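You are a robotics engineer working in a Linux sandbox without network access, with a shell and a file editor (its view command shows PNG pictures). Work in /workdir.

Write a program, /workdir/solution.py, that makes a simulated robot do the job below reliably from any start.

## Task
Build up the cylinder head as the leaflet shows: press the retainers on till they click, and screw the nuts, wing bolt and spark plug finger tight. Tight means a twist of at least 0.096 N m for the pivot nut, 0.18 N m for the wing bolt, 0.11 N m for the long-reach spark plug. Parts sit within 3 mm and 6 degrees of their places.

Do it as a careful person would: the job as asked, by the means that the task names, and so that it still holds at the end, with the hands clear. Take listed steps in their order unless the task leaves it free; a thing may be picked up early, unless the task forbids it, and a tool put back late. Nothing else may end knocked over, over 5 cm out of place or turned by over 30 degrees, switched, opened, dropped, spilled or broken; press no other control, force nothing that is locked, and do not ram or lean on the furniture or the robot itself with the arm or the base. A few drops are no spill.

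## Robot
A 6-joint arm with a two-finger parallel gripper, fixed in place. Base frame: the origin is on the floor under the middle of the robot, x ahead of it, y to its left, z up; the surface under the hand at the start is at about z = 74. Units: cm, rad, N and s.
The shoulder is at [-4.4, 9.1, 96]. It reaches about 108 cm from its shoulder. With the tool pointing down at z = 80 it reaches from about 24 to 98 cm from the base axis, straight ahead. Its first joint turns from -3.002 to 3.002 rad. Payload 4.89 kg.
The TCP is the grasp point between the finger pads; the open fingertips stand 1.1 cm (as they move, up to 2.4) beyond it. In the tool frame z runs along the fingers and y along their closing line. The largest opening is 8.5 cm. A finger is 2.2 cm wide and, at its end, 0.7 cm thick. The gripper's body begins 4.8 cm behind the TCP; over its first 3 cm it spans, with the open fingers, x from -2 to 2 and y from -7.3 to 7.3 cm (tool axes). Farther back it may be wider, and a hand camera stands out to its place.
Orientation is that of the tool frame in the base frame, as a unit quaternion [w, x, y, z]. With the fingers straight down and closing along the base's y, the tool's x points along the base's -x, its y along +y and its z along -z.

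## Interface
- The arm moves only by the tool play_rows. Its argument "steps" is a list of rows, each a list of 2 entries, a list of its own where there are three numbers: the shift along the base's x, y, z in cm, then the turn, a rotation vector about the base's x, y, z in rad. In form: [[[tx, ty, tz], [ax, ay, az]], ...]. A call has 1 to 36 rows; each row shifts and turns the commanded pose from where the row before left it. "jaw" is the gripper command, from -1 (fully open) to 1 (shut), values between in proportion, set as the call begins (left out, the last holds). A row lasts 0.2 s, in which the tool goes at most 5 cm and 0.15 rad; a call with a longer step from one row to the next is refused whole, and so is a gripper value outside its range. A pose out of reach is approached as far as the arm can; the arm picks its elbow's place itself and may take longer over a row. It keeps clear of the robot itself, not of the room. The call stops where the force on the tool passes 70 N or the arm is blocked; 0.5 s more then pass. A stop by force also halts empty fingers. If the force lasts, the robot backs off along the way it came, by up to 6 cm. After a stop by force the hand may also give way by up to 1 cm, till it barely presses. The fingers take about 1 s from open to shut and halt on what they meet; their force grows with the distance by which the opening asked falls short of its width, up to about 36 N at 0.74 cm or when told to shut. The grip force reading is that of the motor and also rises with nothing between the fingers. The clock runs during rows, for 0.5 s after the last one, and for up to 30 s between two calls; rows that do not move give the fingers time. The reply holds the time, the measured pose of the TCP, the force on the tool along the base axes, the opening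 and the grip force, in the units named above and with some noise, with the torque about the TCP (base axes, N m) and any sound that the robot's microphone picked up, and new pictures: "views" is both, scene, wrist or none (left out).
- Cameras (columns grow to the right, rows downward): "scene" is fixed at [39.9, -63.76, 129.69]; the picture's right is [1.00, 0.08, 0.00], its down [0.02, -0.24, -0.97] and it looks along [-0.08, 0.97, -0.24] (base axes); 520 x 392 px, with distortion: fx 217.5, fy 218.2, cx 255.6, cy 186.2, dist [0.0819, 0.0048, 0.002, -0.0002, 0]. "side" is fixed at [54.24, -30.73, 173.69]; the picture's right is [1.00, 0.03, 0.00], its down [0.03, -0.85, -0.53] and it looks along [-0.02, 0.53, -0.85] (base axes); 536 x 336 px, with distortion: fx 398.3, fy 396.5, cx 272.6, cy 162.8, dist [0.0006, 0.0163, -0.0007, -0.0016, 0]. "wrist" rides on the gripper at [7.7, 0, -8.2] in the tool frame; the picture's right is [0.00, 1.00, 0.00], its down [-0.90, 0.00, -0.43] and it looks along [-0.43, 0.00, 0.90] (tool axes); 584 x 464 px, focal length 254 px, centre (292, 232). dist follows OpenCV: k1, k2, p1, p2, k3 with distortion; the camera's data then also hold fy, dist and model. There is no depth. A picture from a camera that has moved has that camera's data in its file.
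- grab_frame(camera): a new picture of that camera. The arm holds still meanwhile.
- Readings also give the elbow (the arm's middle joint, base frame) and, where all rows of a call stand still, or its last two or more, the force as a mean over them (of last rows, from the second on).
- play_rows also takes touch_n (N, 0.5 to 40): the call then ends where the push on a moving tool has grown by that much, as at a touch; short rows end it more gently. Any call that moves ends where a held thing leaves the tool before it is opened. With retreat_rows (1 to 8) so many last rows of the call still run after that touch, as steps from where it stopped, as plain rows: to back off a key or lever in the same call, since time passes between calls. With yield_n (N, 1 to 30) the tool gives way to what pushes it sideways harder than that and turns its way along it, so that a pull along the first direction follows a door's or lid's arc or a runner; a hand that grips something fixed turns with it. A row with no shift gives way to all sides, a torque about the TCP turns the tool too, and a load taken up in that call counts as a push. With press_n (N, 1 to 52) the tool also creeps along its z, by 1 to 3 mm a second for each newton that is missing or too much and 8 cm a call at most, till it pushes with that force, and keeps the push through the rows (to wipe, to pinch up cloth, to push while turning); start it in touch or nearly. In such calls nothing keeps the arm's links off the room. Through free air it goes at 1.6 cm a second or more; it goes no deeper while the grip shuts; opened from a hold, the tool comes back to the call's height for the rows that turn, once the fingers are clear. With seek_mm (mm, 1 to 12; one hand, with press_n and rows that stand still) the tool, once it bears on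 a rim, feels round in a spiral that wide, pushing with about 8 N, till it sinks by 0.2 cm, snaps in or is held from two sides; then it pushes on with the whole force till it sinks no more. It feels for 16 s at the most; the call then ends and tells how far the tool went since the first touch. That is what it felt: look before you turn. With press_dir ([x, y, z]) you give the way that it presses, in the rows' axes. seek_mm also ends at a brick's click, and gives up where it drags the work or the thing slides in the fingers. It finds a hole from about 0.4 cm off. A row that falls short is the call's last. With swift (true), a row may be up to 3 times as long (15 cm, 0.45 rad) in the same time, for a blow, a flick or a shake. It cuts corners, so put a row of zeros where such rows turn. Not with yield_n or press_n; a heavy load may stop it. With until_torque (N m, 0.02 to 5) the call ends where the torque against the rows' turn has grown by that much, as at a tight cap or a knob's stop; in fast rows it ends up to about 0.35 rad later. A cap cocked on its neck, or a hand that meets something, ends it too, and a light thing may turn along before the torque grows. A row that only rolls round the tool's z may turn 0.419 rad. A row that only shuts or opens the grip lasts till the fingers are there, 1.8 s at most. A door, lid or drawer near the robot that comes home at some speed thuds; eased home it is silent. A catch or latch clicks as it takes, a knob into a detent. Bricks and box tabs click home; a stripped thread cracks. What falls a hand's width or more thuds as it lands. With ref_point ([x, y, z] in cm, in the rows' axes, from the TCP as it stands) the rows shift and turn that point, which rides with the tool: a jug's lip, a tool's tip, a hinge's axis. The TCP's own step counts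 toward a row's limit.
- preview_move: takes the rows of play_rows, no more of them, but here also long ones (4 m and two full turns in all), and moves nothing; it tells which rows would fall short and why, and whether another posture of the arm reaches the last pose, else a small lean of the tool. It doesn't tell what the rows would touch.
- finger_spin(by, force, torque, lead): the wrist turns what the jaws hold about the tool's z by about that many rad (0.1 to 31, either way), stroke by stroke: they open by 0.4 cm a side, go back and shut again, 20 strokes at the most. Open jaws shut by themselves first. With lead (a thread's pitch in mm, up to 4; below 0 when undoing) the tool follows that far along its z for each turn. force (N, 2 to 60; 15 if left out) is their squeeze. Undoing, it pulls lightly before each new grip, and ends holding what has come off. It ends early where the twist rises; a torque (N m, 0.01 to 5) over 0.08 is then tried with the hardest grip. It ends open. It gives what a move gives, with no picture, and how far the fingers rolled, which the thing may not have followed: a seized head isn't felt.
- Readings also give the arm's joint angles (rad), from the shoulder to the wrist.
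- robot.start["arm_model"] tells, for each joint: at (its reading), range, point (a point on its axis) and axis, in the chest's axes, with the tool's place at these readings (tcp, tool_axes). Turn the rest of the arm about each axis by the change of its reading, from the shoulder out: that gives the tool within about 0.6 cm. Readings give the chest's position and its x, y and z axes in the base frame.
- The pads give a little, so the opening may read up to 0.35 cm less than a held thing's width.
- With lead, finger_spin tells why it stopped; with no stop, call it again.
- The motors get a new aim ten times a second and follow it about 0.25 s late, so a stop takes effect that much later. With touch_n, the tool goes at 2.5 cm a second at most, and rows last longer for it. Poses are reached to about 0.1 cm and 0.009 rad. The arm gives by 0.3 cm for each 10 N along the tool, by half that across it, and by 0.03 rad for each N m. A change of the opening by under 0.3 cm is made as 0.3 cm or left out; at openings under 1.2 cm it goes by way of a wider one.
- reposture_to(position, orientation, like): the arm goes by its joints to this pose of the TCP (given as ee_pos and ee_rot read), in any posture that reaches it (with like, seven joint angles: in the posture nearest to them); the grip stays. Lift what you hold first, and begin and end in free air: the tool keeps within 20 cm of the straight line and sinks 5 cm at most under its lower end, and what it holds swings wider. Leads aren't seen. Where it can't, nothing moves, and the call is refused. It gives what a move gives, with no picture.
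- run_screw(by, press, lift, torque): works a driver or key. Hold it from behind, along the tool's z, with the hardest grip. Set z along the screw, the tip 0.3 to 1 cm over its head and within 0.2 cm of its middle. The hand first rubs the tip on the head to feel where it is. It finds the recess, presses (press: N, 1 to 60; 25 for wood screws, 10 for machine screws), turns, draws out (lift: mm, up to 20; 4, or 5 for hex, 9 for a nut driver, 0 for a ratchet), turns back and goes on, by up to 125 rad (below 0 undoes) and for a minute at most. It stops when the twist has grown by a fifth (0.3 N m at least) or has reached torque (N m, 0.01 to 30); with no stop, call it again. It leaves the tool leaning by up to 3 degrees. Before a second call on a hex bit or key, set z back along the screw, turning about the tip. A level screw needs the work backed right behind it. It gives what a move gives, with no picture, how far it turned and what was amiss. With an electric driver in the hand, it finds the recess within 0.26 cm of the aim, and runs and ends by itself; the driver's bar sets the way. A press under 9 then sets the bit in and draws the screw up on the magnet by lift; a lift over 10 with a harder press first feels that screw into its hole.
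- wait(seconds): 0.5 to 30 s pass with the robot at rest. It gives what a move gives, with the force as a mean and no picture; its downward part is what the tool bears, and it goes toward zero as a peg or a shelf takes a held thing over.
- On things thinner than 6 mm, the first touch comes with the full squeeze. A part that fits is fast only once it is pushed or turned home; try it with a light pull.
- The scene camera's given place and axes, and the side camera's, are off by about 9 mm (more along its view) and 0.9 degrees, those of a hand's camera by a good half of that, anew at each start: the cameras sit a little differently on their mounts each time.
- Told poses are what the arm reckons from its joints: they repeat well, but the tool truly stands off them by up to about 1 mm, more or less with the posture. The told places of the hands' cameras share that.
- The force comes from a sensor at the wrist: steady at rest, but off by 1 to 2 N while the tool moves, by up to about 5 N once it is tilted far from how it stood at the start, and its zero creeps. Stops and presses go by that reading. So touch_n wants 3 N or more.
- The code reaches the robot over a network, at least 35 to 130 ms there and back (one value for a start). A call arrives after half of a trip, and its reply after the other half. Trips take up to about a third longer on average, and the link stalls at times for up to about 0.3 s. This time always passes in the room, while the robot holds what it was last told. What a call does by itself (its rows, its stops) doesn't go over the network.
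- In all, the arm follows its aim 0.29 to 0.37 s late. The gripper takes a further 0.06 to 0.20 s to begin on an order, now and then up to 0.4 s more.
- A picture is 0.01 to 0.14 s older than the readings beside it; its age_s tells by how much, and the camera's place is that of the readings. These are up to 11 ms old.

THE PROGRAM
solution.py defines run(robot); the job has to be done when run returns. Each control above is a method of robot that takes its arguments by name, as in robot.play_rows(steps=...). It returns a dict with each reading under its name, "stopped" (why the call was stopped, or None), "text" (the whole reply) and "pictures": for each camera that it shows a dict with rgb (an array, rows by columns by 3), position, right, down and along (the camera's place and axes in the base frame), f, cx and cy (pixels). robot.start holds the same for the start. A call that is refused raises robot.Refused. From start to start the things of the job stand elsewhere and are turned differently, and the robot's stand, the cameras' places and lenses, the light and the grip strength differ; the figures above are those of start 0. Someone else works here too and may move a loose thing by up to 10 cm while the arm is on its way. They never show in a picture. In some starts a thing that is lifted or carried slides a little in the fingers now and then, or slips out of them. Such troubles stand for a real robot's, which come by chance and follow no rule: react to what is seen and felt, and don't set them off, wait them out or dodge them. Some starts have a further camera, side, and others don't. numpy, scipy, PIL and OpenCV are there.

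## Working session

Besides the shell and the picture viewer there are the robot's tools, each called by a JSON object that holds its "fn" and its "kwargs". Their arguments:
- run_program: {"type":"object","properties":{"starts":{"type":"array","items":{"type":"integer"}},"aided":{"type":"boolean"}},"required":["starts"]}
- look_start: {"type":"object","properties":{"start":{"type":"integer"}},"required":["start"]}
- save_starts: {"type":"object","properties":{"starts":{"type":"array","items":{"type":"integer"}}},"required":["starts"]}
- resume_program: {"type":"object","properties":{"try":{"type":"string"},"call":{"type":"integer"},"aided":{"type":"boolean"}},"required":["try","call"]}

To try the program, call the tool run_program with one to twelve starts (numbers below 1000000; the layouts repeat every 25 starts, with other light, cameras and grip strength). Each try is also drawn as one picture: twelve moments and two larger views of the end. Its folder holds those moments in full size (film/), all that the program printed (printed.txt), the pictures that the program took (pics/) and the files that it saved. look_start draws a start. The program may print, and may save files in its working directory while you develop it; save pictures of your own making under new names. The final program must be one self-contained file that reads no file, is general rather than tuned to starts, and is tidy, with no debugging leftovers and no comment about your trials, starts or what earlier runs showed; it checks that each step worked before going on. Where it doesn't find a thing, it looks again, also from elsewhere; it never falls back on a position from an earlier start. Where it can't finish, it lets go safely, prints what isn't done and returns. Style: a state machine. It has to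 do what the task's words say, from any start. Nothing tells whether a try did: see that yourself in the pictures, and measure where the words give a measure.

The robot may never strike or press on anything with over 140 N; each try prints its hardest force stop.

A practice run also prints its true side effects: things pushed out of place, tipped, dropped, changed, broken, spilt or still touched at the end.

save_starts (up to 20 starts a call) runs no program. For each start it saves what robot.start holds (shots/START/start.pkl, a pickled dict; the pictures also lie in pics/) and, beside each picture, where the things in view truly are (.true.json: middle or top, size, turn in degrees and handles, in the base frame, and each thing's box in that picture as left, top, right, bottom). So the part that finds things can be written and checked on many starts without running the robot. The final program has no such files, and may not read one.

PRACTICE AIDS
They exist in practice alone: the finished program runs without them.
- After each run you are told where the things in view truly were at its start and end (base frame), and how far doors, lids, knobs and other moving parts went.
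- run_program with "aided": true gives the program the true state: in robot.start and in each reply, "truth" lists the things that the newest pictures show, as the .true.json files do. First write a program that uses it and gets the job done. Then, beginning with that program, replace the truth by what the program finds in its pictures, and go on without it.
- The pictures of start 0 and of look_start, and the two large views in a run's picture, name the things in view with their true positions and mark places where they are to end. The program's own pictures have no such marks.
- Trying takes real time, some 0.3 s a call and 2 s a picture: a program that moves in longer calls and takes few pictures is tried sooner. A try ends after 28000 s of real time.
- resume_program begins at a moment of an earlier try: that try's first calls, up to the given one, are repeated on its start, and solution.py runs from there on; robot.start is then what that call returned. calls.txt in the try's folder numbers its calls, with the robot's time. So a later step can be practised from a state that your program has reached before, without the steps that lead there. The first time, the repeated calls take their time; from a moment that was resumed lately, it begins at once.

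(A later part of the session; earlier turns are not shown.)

```bash
cd /workdir; cat src/40*
```

```text
# ---------------------------------------------------------------------------------------------
# Planning: clearance, routes, grasps and places
# ---------------------------------------------------------------------------------------------

ARM_RADIUS = 5.5
TRAVEL_MARGINS = (1.8, 1.0)
CARRY_HEIGHT = 4.3
DETOUR = 16.0
STEEPEST = 2.5
LEAST_ROOM = 0.2
BRUSHING = -0.35
APPROACH = 5.0
HOVER = 1.6
RETREAT = 3.5
LET_GO = 0.1
EASY = 2.5
# How the hand may stand to a part, in degrees. A slant is a lean over a lying part's top end, and
# comes with how awkward it is.
LEANS = (0, 12, -12, 24, -24, 36, -36, 48, 58)
ROLLS = (0, 12, -12, 22, -22, 32, -32)
SLANTS = {45: 0, 38: 0.5, 52: 0.5, 28: 2.6, 16: 3.5}


class Hold:
    """A way to take a part: a point between the pads and the closing line (None: any across its
    axis), both in the part's frame, the width there, how far the fingertips go past the point,
    their least height over the part's underside, the posture from which it is fitted so, and the
    end that the hand has to come from (1: the top, -1: the bottom, 0: either)."""

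    def __init__(self, point, closing, width, depth=1.2, floor=0.15, fits=None, end=0):
        self.point, self.closing = np.array(point, float), closing
        self.width, self.depth, self.floor, self.fits, self.end = width, depth, floor, fits, end


HOLDS = {
    "spring": [Hold((0, 0, 1.8), None, 2.3, 0.75, fits="upright"), Hold((0, 0, 1.2), None, 2.3)],
    "retainer": [Hold((0, 0, 0.7), None, 2.35, 0.45, fits="upright"), Hold((0, 0, 0.6), None, 2.35)],
    "nut": [Hold((0, 0, 0.7), heading(turn * DEG), 1.7, 0.5, fits="upright") for turn in (30, 90, 150)]
           + [Hold((0, 0, z), None, 1.96) for z in (0.85, 0.6)],
    "rod": [Hold((0, 0, 9.7), None, 0.6, 1.0, fits="upright"),
            Hold((0, 0, 8.8), None, 0.6, floor=0.05, fits="lying")]
           + [Hold((0, 0, z), None, 0.6, floor=0.05) for z in (5.25, 7, 3.5, 1.7, 0.4, 10)],
    "rocker": [Hold((0, 0, 0.8), (0, 1, 0), 1.9, 0.55, fits="upright"),
               Hold((0, 0, 0.7), (0, 1, 0), 1.9), Hold((0, 0, 0.7), (0, 0, 1), 1.35),
               Hold((0.05, 0, 0.95), (1, 0, 0), 6.35)],
    "gasket": [Hold((x, 0, 0.2), (1, 0, 0), 0.7, 0.3, -0.1, "upright") for x in (-5.03, 5.03)],
    "cover": [Hold((0, 0, 7.5), (1, 0, 0), 3.35, 0.65, fits="upright", end=1),
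              Hold((0, 0, 7.5), (0, 1, 0), 4.6, 0.65, fits="upright", end=1)]
             + [Hold((x, y, 1.0), unit(np.array([x, y, 0])), 0.3, 1.0, end=-1)
                for x, y in ((5.1, 0), (-5.1, 0), (0, 5.5), (0, -5.5))],
    "bolt": [Hold((0, 0, 9.3), (1, 0, 0), 3.6, 0.8, fits="upright"),
             Hold((0, 0, 9.15), (1, 0, 0), 3.6, floor=0.1, fits="lying"),
             Hold((0, 0, 5.7), None, 0.6, floor=0.1, fits="lying"),
             Hold((0, 0, 6.4), None, 0.6, floor=0.1), Hold((0, 0, 4.0), None, 0.6, floor=0.1)],
    "plug": [Hold((0, 0, 6.6), None, 1.15, 1.0, fits="upright"), Hold((0, 0, 6.0), None, 1.2, fits="lying"),
             Hold((0, 0, 5.5), None, 1.2), Hold((0, 0, 3.4), None, 2.4), Hold((0, 0, 0.7), None, 1.4),
             Hold((0, 0, 4.05), (0, 0, 1), 8.1)],
}


class Grasp:
    def __init__(self, pose, hold, opening, cost):
        self.pose, self.hold, self.opening, self.cost = pose, hold, opening, cost

    @property
    def release(self):
        """The opening that lets go of the part."""
        return min(self.hold.width + 0.7, MAX_OPENING)

    def centred(self, held):
        """The part's pose in the tool frame once the pads have closed on it."""
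        if self.hold.closing is None:
            turn = swing(held[:3, 2], unit(held[:3, 2] * [1, 0, 1]))
        else:
            closing = held[:3, :3] @ self.hold.closing
            turn = swing(closing, np.sign(closing * [0, 1, 0]))
        point = apply(held, self.hold.point)
        return shifted(turned(held, turn, point), point * [0, -1, 0])


class Place:
    """Where a part is put: its pose at rest, the turn about the vertical after which it fits as
    well, and how far above the pose it clears everything, has to find its way in, and may stop."""

    def __init__(self, name, pose, period, clear, entry, slack):
        self.name, self.pose = name, pose
        self.clear, self.entry, self.slack = clear, entry, slack
        self.poses = [turned(pose, yaw * UP, pose[:3, 3]) for yaw in np.arange(0, FULL - 0.01, period)]


class Planner:
    def __init__(self, arm, bench):
        self.arm, self.bench = arm, bench
        self.kinematics = arm.kinematics

    def clearance(self, poses, opening, skip=(), load=None):
        """For each tool pose the room round the robot and the points it carries (tool frame);
        far below zero if the arm does not reach it."""
        poses = np.asarray(poses).reshape(-1, 4, 4)
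        balls = [finger_balls(opening), BODY_BALLS]
        if load is not None:
            balls.append(np.c_[load, np.zeros(len(load))])
        balls = np.vstack(balls)
        fine, _, _, links = self.kinematics.solve(poses)
        room = np.full(len(poses), -99.0)
        if fine.any():
            points = np.concatenate([apply_each(poses[fine], balls[:, :3]), links[fine]], 1)
            radii = np.r_[balls[:, 3], np.full(links.shape[1], ARM_RADIUS)]
            over_table = points[..., 2] - self.bench.table + np.where(radii == 0, 0.6, 0)
            room[fine] = (np.minimum(self.bench.distance(points, skip), over_table) - radii).min(1)
        return room

    def room(self, poses, opening, skip, offsets, least=LEAST_ROOM):
        """For each tool pose the least room on the way to it, given as (rise, retreat) offsets."""
        room = np.full(len(poses), 99.0)
        for rise, retreat in offsets:
            alive = np.flatnonzero(room > least)
            if not len(alive):
                break
            way = [shifted(poses[k], rise * UP - retreat * poses[k][:3, 2]) for k in alive]
            room[alive] = np.minimum(room[alive], self.clearance(way, opening, skip))
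        return room

    def sweep(self, a, b, track, step):
        """Poses from a to b over a track of points, with the wrist rolling the way that it can."""
        _, first, last, _ = self.kinematics.solve([a, b])
        (tilt_a, yaw_a), (tilt_b, yaw_b) = tilt_and_yaw(a), tilt_and_yaw(b)
        natural = (first[1] - first[0]) - (last[1] - last[0])
        turn, tilt = natural + wrap(yaw_b - yaw_a - natural), tilt_b - tilt_a
        points = np.vstack([a[:3, 3], *track, b[:3, 3]])
        lengths = np.r_[0, np.cumsum(np.linalg.norm(np.diff(points, axis=0), axis=1) + 1e-6)]
        count = max(1, lengths[-1] / step, (abs(turn) + np.linalg.norm(tilt)) / 0.1)
        shares = np.linspace(0, 1, int(np.ceil(count)) + 1)
        points = np.transpose([np.interp(shares * lengths[-1], lengths, axis) for axis in points.T])
        bearings = np.arctan2(points[:, 1], points[:, 0]) - azimuth(points[0])
        yaws = yaw_a + bearings + shares * (turn - bearings[-1])
        return np.array([frame(rot(tilt_a + share * tilt) @ hand(yaw), point)
                         for share, yaw, point in zip(shares, yaws, points)])

    def tracks(self, a, b):
        """Tracks from a to b: straight, bent toward the robot, and round the head from all sides."""
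        start, goal = a[:3, 3], b[:3, 3]
        yield []
        for pull in (8, 18):
            yield [end - pull * heading(azimuth(end)) for end in (start, goal)]
        for head in self.bench.all("head"):
            centre = np.r_[head.middle[:2], start[2]]
            first, radius = azimuth(start - centre), np.linalg.norm(start - centre)
            for bearing in azimuth(head.pose[:3, 0]) + np.arange(8) * np.pi / 4:
                yield [centre + (radius + share * (DETOUR - radius)) * heading(first + share * wrap(bearing - first))
                       for share in np.linspace(0.2, 1, 5)]

    def raised(self, poses, margin, opening, skip, load):
        """The poses, lifted so far that they pass over all things; None if the arm can't do that."""
        poses, blocked = poses.copy(), np.arange(len(poses))
        for _ in range(30):
            room = self.clearance(poses[blocked], opening, skip, load)
            blocked = blocked[room < margin]
            if not len(blocked) or room.min() < -90:
                break
            poses[blocked, 2, 3] += 1.2
        if len(blocked):
            return None
        heights = maximum_filter1d(poses[:, 2, 3], 3) if load is not None else poses[:, 2, 3]
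        apart = np.linalg.norm(poses[:, None, :2, 3] - poses[:, :2, 3], axis=2)
        poses[:, 2, 3] = (heights - STEEPEST * np.maximum(apart - 2, 0)).max(1)
        return poses if self.kinematics.solve(poses)[0].all() else None

    def fall_risk(self, poses, load):
        """How much harm it would do if the load slipped somewhere on the way."""
        points = apply_each(poses, load)
        below = points.mean(1) * [1, 1, 0] + (self.bench.table + 5) * UP
        over_head = self.bench.head.distance(below) < np.ptp(load[:, :2], axis=0).min() / 2 + 1.5
        harm = 1 + 0.15 * (points[..., 2].min(1) - self.bench.table) + 8 * over_head
        return np.linalg.norm(np.diff(poses[:, :3, 3], axis=0), axis=1) @ harm[1:]

    def route(self, goal, opening, skip=(), load=None):
        """Rows' poses from where the arm is to the goal. A load is carried low, and beside the head
        for as long as can be."""
        start = self.arm.pose
        step = 4.0 if load is None else 2.5
        tight = np.minimum(LEAST_ROOM, self.clearance([start, goal], opening, skip, load) - 0.1).clip(-1)
        for margin in TRAVEL_MARGINS:
            ways = []
            for track in self.tracks(start, goal):
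                poses = self.sweep(start, goal, track, step)
                if load is not None:
                    lowest = apply_each(poses, load)[..., 2].min(1)
                    poses[1:-1, 2, 3] += self.bench.table + CARRY_HEIGHT - lowest[1:-1]
                poses = self.raised(poses, margin, opening, skip, load)
                if poses is not None and all(
                        self.clearance(line(end, corner, 1.5), opening, skip, load).min() >= least
                        for end, corner, least in zip((start, goal), poses[[0, -1]], tight)):
                    ways.append(poses)
                    if load is None:
                        break
            if ways:
                way = ways[0] if load is None else min(ways, key=lambda poses: self.fall_risk(poses, load))
                corners = [start, *way[:1].repeat(1 + (way[0, 2, 3] > start[2, 3]), 0), *way[1:]]
                corners += [way[-1], goal] if way[-1, 2, 3] > goal[2, 3] else []
                return [pose for a, b in zip(corners, corners[1:]) for pose in line(a, b, step + 0.5, 0.145)]
        raise Setback("there is no free way for the arm")

    def viewpoint(self, point, yaw, opening):
        """A tool pose with the camera at the point, or as near to that as there is room."""
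        changes = itertools.product(range(-30, 49, 3), (0, 3, 7, 12), (0, 30, -30, 70, -70))
        for pull, rise, turn in sorted(changes, key=lambda k: max(k[0], -3 * k[0]) + k[1] + abs(k[2]) / 6):
            rotation = hand(yaw + turn * DEG)
            origin = point - rotation @ CAMERA_PLACE
            pose = frame(rotation, origin + rise * UP - pull * heading(azimuth(origin)))
            if self.clearance([pose], opening)[0] > 2.5:
                return pose
        raise Setback("there is no room to look from")

    def grasp_pose(self, part, hold, rotation, opening):
        """The tool pose that has the hold's point between the pads, as deep as is allowed. A point
        that lies low is taken by the lower corners of a leaning hand's pads."""
        point = apply(part.pose, hold.point)
        across, closing, along = rotation.T
        sine, cosine = abs(across[2]), -along[2]
        floor = max(part.bottom + hold.floor, self.bench.table + 0.05)
        height = point[2] - floor - (opening / 2 + PAD_THICKNESS) * abs(closing[2])
        inset = PAD_HALF_WIDTH - 0.6 * min(sine / 0.7, 1) * (part.kind in SHAFTS)
        depth = min(hold.depth, (height - inset * sine) / cosine)
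        if depth < 0.2 and sine > 0.1:
            depth = min(0.2, height / (sine + cosine))
            inset = min(inset, (height - depth * cosine) / sine)
        if depth < 0.13 or hold.end and hold.end * along @ part.pose[:3, 2] > -0.35:
            return None
        sideways = (PAD_HALF_WIDTH - inset) * np.sign(across[2])
        return frame(rotation, point + sideways * across - (fingertip(hold.width) - depth) * along)

    def hand_angles(self, part, hold, direct):
        """Yaws, leans and rolls of a hand that closes the way the hold asks, and how awkward each is."""
        axis = part.pose[:3, 2]
        if direct and part.on_its_side:
            return [(azimuth(axis) + np.pi * behind, (-slant if behind else slant) * DEG, 0, awkward + behind)
                    for slant, awkward in SLANTS.items() for behind in (0, 1)]
        if hold.closing is not None:
            closing = part.pose[:3, :3] @ hold.closing
            slope = np.arcsin(0.999 * closing[2]) if abs(closing[2]) > 0.15 else 0.0
            ways = [(azimuth(closing) - side * 90 * DEG, side * slope) for side in (-1, 1)]
        elif abs(axis[2]) < 0.95:
            ways = [(azimuth(axis) + turn, roll * DEG) for turn in (0, np.pi) for roll in ROLLS]
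        else:
            ways = [(yaw * DEG, 0.0) for yaw in range(0, 360, 15)]
        return [(yaw, lean * DEG, roll, (abs(lean) + 2 * abs(roll) / DEG) / 15)
                for yaw, roll in ways for lean in ((0,) if direct else LEANS) if abs(roll) < 50 * DEG]

    def grasp_options(self, part, direct, spares):
        """All grasps that suit the part's shape, whatever stands round it."""
        posture = "askew" if part.askew else "lying" if part.on_its_side else "upright" if part.upright else "upset"
        for rank, hold in enumerate(HOLDS[part.kind]):
            if direct and hold.fits != posture:
                continue
            for (*angles, awkward), spare in itertools.product(self.hand_angles(part, hold, direct), spares):
                opening = min(hold.width + spare, MAX_OPENING)
                pose = self.grasp_pose(part, hold, hand(*angles), opening)
                if pose is not None:
                    awkward += 3 * sum(len(line(pose, failed, 0.5)) < 3 for failed in part.failed_grasps)
                    awkward += 0.2 * rank * (not direct) + (hold.fits not in (posture, None)) + (spare < 1)
                    yield Grasp(pose, hold, opening, awkward)

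    def grasps(self, part, direct, least=LEAST_ROOM):
        """The grasps that have room, best first. A direct one lets the part be fitted from it."""
        options = list(self.grasp_options(part, direct, (1.6, 0.8) if least > 0 else (0.55,)))
        skip = [part] + (self.bench.all("stand") if part.kind == "gasket" else [])
        found = []
        for opening in {grasp.opening for grasp in options}:
            group = [grasp for grasp in options if grasp.opening == opening]
            poses = [grasp.pose for grasp in group]
            room = self.room(poses, opening, skip, [(0, 0), (1.5, 0), (3, 0), (APPROACH, 0)], least)
            for grasp, spare, roll in zip(group, room, self.kinematics.solve(poses)[2]):
                if spare > least:
                    grasp.cost += 4 * max(0, 0.7 - spare)
                    found.append((grasp.cost + 0.15 * abs(roll - self.arm.roll), grasp))
        return [grasp for _, grasp in sorted(found, key=lambda entry: entry[0])]

    def easy_grasps(self, part):
        return [grasp for grasp in self.grasps(part, True)[:12] if grasp.cost < EASY]

    def placements(self, part, grasp, held, place):
        """The poses of the part in the place that leave the hand room, the best first."""
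        tools = [pose @ inverse(held) for pose in place.poses]
        way = [(0, 0), (0, RETREAT / 2), (0, RETREAT), (place.clear / 2, 0), (place.clear + HOVER, 0)]
        room = self.room(tools, grasp.release, [part], way)
        cost = 4 * np.maximum(0, 0.8 - room) + 0.3 * abs(self.kinematics.solve(tools)[2])
        return [place.poses[k] for k in np.argsort(cost) if room[k] > LEAST_ROOM]

    def choose(self, part, grasps, places):
        """The first of the places that one of the grasps can bring the part to, and that grasp."""
        for place in places:
            for grasp in grasps:
                held = inverse(grasp.pose) @ part.pose
                if place.pose[2, :3] @ held[2, :3] < -0.15 and self.placements(part, grasp, held, place):
                    return grasp, place
        return None

    def free_spots(self, radius, near, skip=()):
        """Points on the table, in easy reach and among the things on it, with room round them."""
        grid = apply(self.bench.head.pose, [(x, y, 0) for x in range(-30, 16, 3) for y in range(-45, 24, 3)])
        grid = grid[[cv2.pointPolygonTest(self.bench.area, tuple(point[:2]), True) > 1 for point in grid]]
        room = self.bench.distance(grid + 0.5 * UP, skip, radius + 8) - radius
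        cost = np.linalg.norm(grid - near, axis=1) - 4 * room + 2 * abs(np.hypot(*grid.T[:2]) - 62).clip(12)
        spots = []
        for point in grid[np.argsort(cost)][room[np.argsort(cost)] > 2]:
            if all(np.linalg.norm(point - spot) > 6 for spot in spots):
                spots.append(point)
        return spots[:5]

    def rests(self, part, righting=True):
        """Places on the table for the part: as it lies, or a quarter turn nearer to upright."""
        if part.kind in SHAFTS:
            rolls = [np.sign(part.roll) * 90 * DEG] * (part.kind == "bolt") + [part.roll]
            rests = [lying(part.kind, roll) for roll in rolls]
        elif part.upside_down:
            rests = [lying(part.kind, k * 90 * DEG) for k in range(4)] if righting else [overturned(part.kind)]
        else:
            rests = [lying(part.kind, part.roll) if part.on_its_side and not righting else STANDING]
        spots = self.free_spots(part.shape.radius, part.middle, [part])
        for spot, turn, rest in itertools.product(spots, range(0, 360, 30), rests):
            centred = shifted(rest, -apply(rest, part.shape.middle) * [1, 1, 0])
            yaw = azimuth(self.bench.head.pose[:3, 0]) + turn * DEG
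            yield Place("table", level(*(spot + LET_GO * UP), yaw) @ centred, FULL, 2.0, 0.6, 1.0)

    def choose_rest(self, part, grasps, goals, righting=True):
        """A grasp and a place on the table from where the part can be brought to one of the goals."""
        former, tried = (part.pose, part.askew), 0
        for place in self.rests(part, righting) if grasps else ():
            found = self.choose(part, grasps, [place])
            if found:
                part.pose, part.askew = shifted(place.pose, -LET_GO * UP), False
                ready = part.upright or part.kind in SHAFTS
                handy = (self.choose(part, self.easy_grasps(part), goals) if ready
                         else self.choose_rest(part, self.grasps(part, False), goals))
                (part.pose, part.askew), tried = former, tried + (not ready)
                if handy or tried > 8:
                    return handy and found
        return None
```

```bash
cd /workdir; cat src/50* src/55*
```

```text
# ---------------------------------------------------------------------------------------------
# Seeing
# ---------------------------------------------------------------------------------------------

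# Brightness and two colour differences; the latter count for more, as shadows leave them alone.
OPPONENT = np.array([[1 / 3, 1 / 3, 1 / 3], [1.0, -1.0, 0.0], [0.35, 0.35, -0.7]], np.float32)


def gripper(opening):
    """The gripper's shape in the tool frame. It hides things; only its pads' edges are looked for."""
    tip, half = fingertip(opening), opening / 2
    spread = opening / MAX_OPENING

    def strip(depth, y0, y1):
        return oblong(depth, (y1 - y0) / 2) + (0, (y0 + y1) / 2)

    face = np.vstack([oblong(1.1, 1.875, 0.5)[:8], oblong(1.1, 1.875)[2:]])
    solids = [prism(oblong(3.9, 5.5, 2), -9, -5.6, role="plain")]
    for yaw in (0, np.pi):
        finger = [prism(face, -half - 0.74, -half - 0.04, (0, tip - 1.875)).moved(ON_EDGE),
                  Solid(strip(0.9, half + 0.75, half + 1.9), strip(0.8, half + 0.75, half + 1.4),
                        tip - 3.8, tip - 0.7, "plain"),
                  Solid(strip(2.0, 0.4 + spread, 6.6), strip(1.5, half + 0.3, half + 2.8),
                        -6.5, tip - 4.2, "plain")]
        solids += [solid.moved(level(0, 0, 0, yaw)) for solid in finger]
    return Shape(solids)


def sample(image, pixels):
    """The image's values at any array of pixel positions."""
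    flat = np.asarray(pixels, np.float32).reshape(-1, 2)
    padded = np.vstack([flat, np.zeros((-len(flat) % 512 + 512, 2), np.float32)]).reshape(-1, 512, 2)
    values = cv2.remap(image, padded, None, cv2.INTER_LINEAR)
    return values.reshape(-1, *image.shape[2:])[:len(flat)].reshape(*np.shape(pixels)[:-1], *image.shape[2:])


def edge_field(colour, noise):
    """At each pixel the edge's direction, doubled, as a vector that is near 1 long on a clear edge."""
    gx, gy = (cv2.Sobel(colour, cv2.CV_32F, *order, scale=1 / 8) for order in ((1, 0), (0, 1)))
    xx, yy, xy = (gx * gx).sum(2), (gy * gy).sum(2), (gx * gy).sum(2)
    return np.dstack([xx - yy, 2 * xy]) / (xx + yy + noise ** 2)[..., None]


def doubled(normals):
    return np.stack([normals[..., 0] ** 2 - normals[..., 1] ** 2, 2 * normals[..., 0] * normals[..., 1]], -1)


def log_colour(colours):
    red, green, blue = np.log(colours.reshape(-1, 3) + 4.0).T
    return np.median([red - green, blue - green, (red + green + blue) / 3], 1)


class Camera:
    """How the wrist camera sits: as told, and how far it truly stands off that."""

    def __init__(self):
        self.offset = np.zeros(6)
        self.mounts = []

    def correction(self, offset=None):
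        offset = self.offset if offset is None else offset
        return frame(rot(offset[3:]), offset[:3])

    @property
    def mount(self):
        mean = np.mean(self.mounts, 0)
        return frame(Rotation.from_matrix(mean[:3, :3]).as_matrix(), mean[:3, 3])


class View:
    """A picture of the wrist camera."""

    def __init__(self, camera, picture, tool, opening):
        axes = np.array([picture["right"], picture["down"], picture["along"]]).T
        self.camera = camera
        self.told = frame(Rotation.from_matrix(axes).as_matrix(), picture["position"])
        camera.mounts.append(inverse(tool) @ self.told)
        self.tool = self.told @ inverse(camera.mount)
        self.gripper = Thing("gripper", self.tool, gripper(opening))
        self.rgb = np.ascontiguousarray(picture["rgb"], np.uint8)
        self.size = np.array(self.rgb.shape[1::-1])
        self.focal, self.centre = picture["f"], np.array([picture["cx"], picture["cy"]]) - 0.5
        self.colour = cv2.GaussianBlur(cv2.transform(self.rgb.astype(np.float32), OPPONENT), (0, 0), 0.8)
        slope = np.linalg.norm(np.diff(self.colour[:self.size[1] // 2], axis=1), axis=2)
        self.noise = np.float32(2.5 * np.median(slope))
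        self.field = edge_field(self.colour, self.noise)
        self.usual = log_colour(self.rgb[:self.size[1] // 2:4, ::4])

    @property
    def pose(self):
        return self.told @ self.camera.correction()

    def project(self, points, pose=None):
        local = apply(inverse(self.pose if pose is None else pose), points)
        return self.centre + self.focal * local[..., :2] / np.maximum(local[..., 2:], 0.5)

    def inside(self, pixels, margin=4):
        return ((pixels > margin) & (pixels < self.size - margin)).all(-1)

    def open_area(self, things=(), margin=5):
        """1 at the pixels that neither the gripper nor one of the things covers. The head's base
        plate counts as open, for parts may lie on it."""
        area = np.ones(self.rgb.shape[:2], np.uint8)
        for thing in [self.gripper, *things]:
            for corners in thing.shape.corners[thing.kind == "head":]:
                hull = cv2.convexHull(self.project(apply(thing.pose, corners)).astype(np.int32))
                cv2.fillConvexPoly(area, hull, 0)
        return cv2.erode(area, np.ones((margin, margin), np.uint8))

    def features(self):
        """Rays to the picture's distinct spots, and their descriptors."""
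        sift = cv2.SIFT_create(1200, contrastThreshold=0.008, enable_precise_upscale=True)
        spots, descriptors = sift.detectAndCompute(cv2.cvtColor(self.rgb, cv2.COLOR_RGB2GRAY),
                                                   self.open_area(margin=21))
        pixels = np.array([spot.pt for spot in spots]).reshape(-1, 2)
        return unit(np.c_[(pixels - self.centre) / self.focal, np.ones(len(pixels))]), descriptors


class Outline:
    """The edge points of a thing that one view should show, with their normals in the picture."""

    def __init__(self, thing, view, others):
        eye = view.pose[:3, 3]
        shown = thing.shape.outline(apply(inverse(thing.pose), eye))
        points = apply(thing.pose, thing.shape.edges[shown, 0])
        pixels = view.project(points)
        along = view.project(points + 0.01 * thing.shape.edges[shown, 1] @ thing.pose[:3, :3].T) - pixels
        length = 100 * np.linalg.norm(along, axis=1) * np.linalg.norm(points - eye, axis=1) / view.focal
        keep = view.inside(pixels) & (length > 0.3)
        sight = unit(eye - thing.middle)
        for other in [view.gripper, *others]:
            aside = np.linalg.norm(np.cross(other.middle - thing.middle, sight))
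            if other is not thing and keep.any() and aside < other.shape.radius + thing.shape.radius:
                keep[keep] = ~other.hides(points[keep], eye)
        self.view, self.index = view, shown[keep]
        self.share = keep.mean() if len(keep) else 0.0
        self.points, self.weights = thing.shape.edges[self.index, 0], np.minimum(length[keep], 1)
        self.normals = unit(along[keep])[:, ::-1] * (1, -1)

    def agreement(self, poses):
        """For each pose of the thing, how well each point lies on an edge of its direction."""
        pixels = self.view.project(apply_each(poses, self.points))
        return (sample(self.view.field, pixels) * doubled(self.normals)).sum(-1)

    def nearest_edges(self, pose, reach):
        """For each point the place along its normal where the picture has an edge, and its weight."""
        pixels = self.view.project(apply(pose, self.points))
        steps = np.arange(-reach - 1, reach + 1.01, 0.5)
        across = pixels[:, None] + steps[:, None] * self.normals[:, None]
        sideways = (self.normals[:, ::-1] * (1, -1))[:, None]
        profile = sum(sample(self.view.colour, across + k * sideways) for k in (-1, 0, 1)) / 3
        slope = np.linalg.norm(profile[:, 2:] - profile[:, :-2], axis=2)
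        middle = slope[:, 1:-1]
        peaks = np.where((middle >= slope[:, :-2]) & (middle >= slope[:, 2:]), middle, 0)
        merit = peaks / (peaks + 2 * self.view.noise) * np.exp(-0.5 * (steps[2:-2] / reach) ** 2)
        best, rows = merit.argmax(1), np.arange(len(pixels))
        before, peak, after = (slope[rows, best + k] for k in range(3))
        offset = steps[best + 2] + 0.25 * (before - after) / np.minimum(before - 2 * peak + after, -1e-6)
        strength = peaks[rows, best] ** 2
        return ((pixels * self.normals).sum(1) + np.where(strength > 0, offset, 0),
                strength / (strength + (2 * self.view.noise) ** 2))


class Doubt:
    """How far a pose may be off: spreads along and about three axes through a pivot."""

    def __init__(self, pose, pivot, shift, turn, axes=np.eye(3)):
        self.pose, self.pivot = pose, pivot
        self.shifts, self.turns = axes * np.asarray(shift, float), axes * np.asarray(turn, float)

    def poses(self, amounts):
        """The poses that are off by so many spreads, six numbers to a row."""
        turn = Rotation.from_rotvec(amounts[:, 3:] @ self.turns.T).as_matrix()
        poses = np.tile(np.eye(4), (len(amounts), 1, 1))
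        poses[:, :3, :3] = turn @ self.pose[:3, :3]
        poses[:, :3, 3] = self.pivot + turn @ (self.pose[:3, 3] - self.pivot) + amounts[:, :3] @ self.shifts.T
        return poses


def outlines(thing, views, others):
    found = [Outline(thing, view, others) for view in views]
    return [outline for outline in found if len(outline.points) >= 8]


def likeness(seen, poses):
    """For each pose, how well the views show the outlines there: 0 by chance, 1 at best."""
    if not seen:
        return np.zeros(len(poses))
    return np.average(np.hstack([outline.agreement(poses) for outline in seen]), 1,
                      np.hstack([outline.weights for outline in seen]))


def fit(thing, views, others, doubt, tries=400):
    """Moves the thing, within the doubt, to where its edges lie on those of the pictures.
    Gives its likeness there."""
    amounts, scatter = np.zeros(6), 1.0
    random = np.random.default_rng(0)
    for _ in range(3):
        thing.pose = doubt.poses(amounts[None])[0]
        seen = outlines(thing, views, others)
        if not seen:
            return 0.0
        trials = amounts + np.vstack([np.zeros(6), scatter * random.normal(size=(tries, 6))])
        amounts = trials[np.argmax(likeness(seen, doubt.poses(trials)) - 0.003 * (trials ** 2).sum(1))]
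        scatter *= 0.4
    for reach in (3.0, 2.0, 1.5, 1.5):
        thing.pose = doubt.poses(amounts[None])[0]
        seen = outlines(thing, views, others)
        if not seen:
            return 0.0
        targets, weights = np.hstack([outline.nearest_edges(thing.pose, reach) for outline in seen])
        for _ in range(3):
            poses = doubt.poses(amounts + np.vstack([np.zeros(6), 0.01 * np.eye(6)]))
            places = np.hstack([(outline.view.project(apply_each(poses, outline.points)) * outline.normals).sum(-1)
                                for outline in seen])
            error, slopes = targets - places[0], (places[1:] - places[0]) / 0.01
            weighted = slopes * weights / (1 + (error / (0.35 * reach)) ** 2)
            amounts = amounts + np.linalg.solve(weighted @ slopes.T + 4 * np.eye(6), weighted @ error - 4 * amounts)
    thing.pose = doubt.poses(amounts[None])[0]
    return likeness(seen, thing.pose[None])[0]


def calibrate(camera, views):
    """Finds how the camera truly sits from spots that several views share. Gives the table's height."""
    features = [view.features() for view in views]
    pairs = []
    for (a, (rays_a, keys_a)), (b, (rays_b, keys_b)) in itertools.combinations(zip(views, features), 2):
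        if 4 < gap(a.told, b.told) < 45 and min(len(rays_a), len(rays_b)) > 2:
            pairs += [(a.told, rays_a[best.queryIdx], b.told, rays_b[best.trainIdx])
                      for best, second in cv2.BFMatcher().knnMatch(keys_a, keys_b, k=2)
                      if best.distance < 0.72 * second.distance]
    if len(pairs) < 40:
        return None
    told_a, rays_a, told_b, rays_b = map(np.array, zip(*pairs))
    axes = camera.mount[:3, :3]
    *across_tool, along_tool = axes @ camera.offset[:3]

    def widened(free):
        """The whole offset; its part along the tool does not show in pictures and stays as it is."""
        return np.r_[np.r_[free[:2], along_tool] @ axes, free[2:]]

    def sights(offset):
        a, b = told_a @ camera.correction(offset), told_b @ camera.correction(offset)
        return (a[:, :3, 3], np.einsum("nij,nj->ni", a[:, :3, :3], rays_a),
                b[:, :3, 3], np.einsum("nij,nj->ni", b[:, :3, :3], rays_b))

    def misses(offset):
        eye_a, a, eye_b, b = sights(offset)
        across_a, across_b = np.cross(unit(eye_b - eye_a), a), np.cross(unit(eye_b - eye_a), b)
        miss = (across_a * b).sum(1) / np.sqrt((across_a ** 2 + across_b ** 2).sum(1) + 1e-6)
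        return np.r_[views[0].focal * miss, offset * np.repeat([0.6, 30], 3)]

    free = np.r_[across_tool, camera.offset[3:]]
    for scale in (4, 1.5, 0.5):
        free = least_squares(lambda free: misses(widened(free)), free, loss="cauchy", f_scale=scale,
                             x_scale=[1, 1, 0.02, 0.02, 0.02]).x
    camera.offset = widened(free)
    eye_a, a, eye_b, b = sights(camera.offset)
    normal = np.cross(a, b)
    good = (abs(misses(camera.offset)[:-6]) < 1) & (np.linalg.norm(normal, axis=1) > 0.15)
    ranges = (np.cross(eye_b - eye_a, b) * normal).sum(1)[good] / (normal ** 2).sum(1)[good]
    heights = eye_a[good, 2] + ranges * a[good, 2]
    if len(heights) < 20:
        return None
    support = np.exp(-((heights[:, None] - heights) / 0.25) ** 2).sum(1)
    return float(np.median(heights[abs(heights - heights[support.argmax()]) < 0.3]))


class Chart:
    """The views' edges laid onto level planes over a square of the table, to search things on."""

    def __init__(self, views, table, centre, half, cell, known=()):
        self.table, self.cell = table, cell
        self.count = fft.next_fast_len(int(2 * half / cell))
        self.corner = np.asarray(centre[:2]) - cell * self.count / 2
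        self.views = [(view, view.open_area(known).astype(np.float32)) for view in views]
        self.spectra = {}

    def spectrum(self, height):
        if height not in self.spectra:
            total = np.zeros((self.count, self.count, 2), np.float32)
            weights = np.full((self.count, self.count), 0.02, np.float32)
            steps = self.cell * np.arange(self.count, dtype=np.float32)
            for view, area in self.views:
                back = inverse(view.pose)
                origin = apply(back, [*self.corner, self.table + height])
                plane = np.c_[back[:3, :2] * self.cell, origin]
                lens = np.array([[view.focal, 0, view.centre[0]], [0, view.focal, view.centre[1]], [0, 0, 1]])
                colour, shown = (cv2.warpPerspective(image, lens @ plane, weights.shape,
                                                     flags=cv2.INTER_LINEAR | cv2.WARP_INVERSE_MAP)
                                 for image in (view.colour, area))
                x, y, z = (view.pose[:3, 3] - [*self.corner, self.table + height]).astype(np.float32)
                squared = (steps - x) ** 2 + (steps[:, None] - y) ** 2 + z ** 2
                weight = cv2.erode(shown, None) * (z ** 2 / squared) ** 2 * (900 / squared)
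                weight *= origin[2] + back[2, 0] * steps + back[2, 1] * steps[:, None] > 1
                total += weight[..., None] * edge_field(colour, view.noise * view.focal * self.cell / np.sqrt(squared))
                weights += weight
            field = cv2.GaussianBlur(total / weights[..., None], (0, 0), 0.6)
            self.spectra[height] = fft.fft2(field[..., 0] + 1j * field[..., 1])
        return self.spectra[height]

    def search(self, kind, rest, period, count):
        """The likeliest poses of a thing that rests so, turned any way about the vertical."""
        shape = SHAPES[kind]
        rest = shifted(rest, -apply(rest, shape.middle) * [1, 1, 0])
        edges = shape.edges[shape.outline(apply(inverse(rest), 500 * UP))]
        points, directions = apply(rest, edges[:, 0]), edges[:, 1] @ rest[:3, :3].T
        grade = 1.5 * self.cell
        heights = np.round(np.round(points[:, 2] / grade) * grade, 2)
        useful = np.hypot(directions[:, 0], directions[:, 1]) > 0.5
        layers = sorted(set(heights), key=lambda height: -(useful & (heights == height)).sum())[:3]
        useful &= np.isin(heights, layers)
        places = (points[:, 0] + 1j * points[:, 1]) / self.cell
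        phases = -np.exp(2j * np.arctan2(directions[:, 1], directions[:, 0])) / useful.sum()
        best = np.zeros((self.count, self.count), np.float32)
        yaws = np.zeros_like(best)
        turns = max(1, int(period * abs(places).max() / 2))
        for yaw in np.arange(turns) * period / turns:
            product = 0
            for height in layers:
                chosen = useful & (heights == height)
                cells = np.round(places[chosen] * np.exp(1j * yaw))
                kernel = np.zeros(best.shape, np.complex64)
                np.add.at(kernel, (cells.imag.astype(int), cells.real.astype(int)), phases[chosen] * np.exp(2j * yaw))
                product = product + self.spectrum(height) * fft.fft2(kernel).conj()
            match = fft.ifft2(product).real
            yaws[match > best] = yaw
            np.maximum(best, match, out=best)
        reach = int(0.9 / self.cell) * 2 + 3
        rows, columns = np.nonzero((best == cv2.dilate(best, np.ones((reach, reach)))) & (best > 0.1))
        order = np.argsort(-best[rows, columns])[:count]
        return [level(*(self.corner + self.cell * np.array([column, row])), self.table, yaws[row, column]) @ rest
                for row, column in zip(rows[order], columns[order])]


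# How things rest, each with the turn after which it looks the same: first as they are laid out,
# then as they may lie after a fall.
RESTS = {
    "head": [(STANDING, FULL)],
    "rack": [(STANDING, FULL)],
    "leaflet": [(frame(rot([0, -LEAFLET_SLOPE, 0])), FULL)],
    "cover": [(STANDING, np.pi), (overturned("cover"), np.pi), (lying("cover"), FULL), (lying("cover", 90 * DEG), FULL)],
    "gasket": [(level(0, 0, STAND_HEIGHT), np.pi), (STANDING, np.pi)],
    "spring": [(STANDING, 0), (lying("spring"), np.pi)],
    "retainer": [(STANDING, 0), (overturned("retainer"), 0), (lying("retainer"), FULL)],
    "nut": [(STANDING, 60 * DEG), (lying("nut"), np.pi)],
    "rocker": [(STANDING, FULL), (lying("rocker", 90 * DEG), FULL)],
    "rod": [(lying("rod"), np.pi)],
    "bolt": [(lying("bolt", 90 * DEG), FULL), (lying("bolt", 90 * DEG, 0.65), FULL)],
    "plug": [(lying("plug"), FULL), (lying("plug", lift=0.65), FULL)],
}
# Each thing's colour against the bench's: the logarithms of red over green, of blue over green,
# and of the brightness.
STEEL = (-0.1, 0.12, 0.0)
TINTS = {
    "head": (-0.11, 0.14, -0.2), "rack": (-0.29, 0.41, -0.1), "leaflet": (-0.15, 0.18, 0.5),
    "cover": (0.71, 0.12, -0.4), "gasket": (0.2, -0.11, -0.2), "spring": (-0.38, -0.16, -0.3),
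    "retainer": (0.02, 0.07, -0.75), "rocker": (0.02, -0.22, -0.2), "nut": STEEL, "rod": STEEL,
    "bolt": STEEL, "plug": STEEL,
}


def tint(thing, seen):
    """The thing's colour just inside its edges, against the picture's usual colour."""
    tints = []
    for outline in seen:
        point, _, first, second = thing.shape.edges[outline.index].transpose(1, 0, 2)
        inner = np.vstack([point + 0.22 * way for way in (-unit(first + second), unit(first - second))])
        inner = inner[thing.shape.contains(inner)]
        if len(inner):
            view = outline.view
            colours = sample(view.rgb, view.project(apply(thing.pose, inner)))
            tints.append(log_colour(colours) - view.usual)
    return np.median(tints, 0) if tints else np.full(3, 9.0)
```

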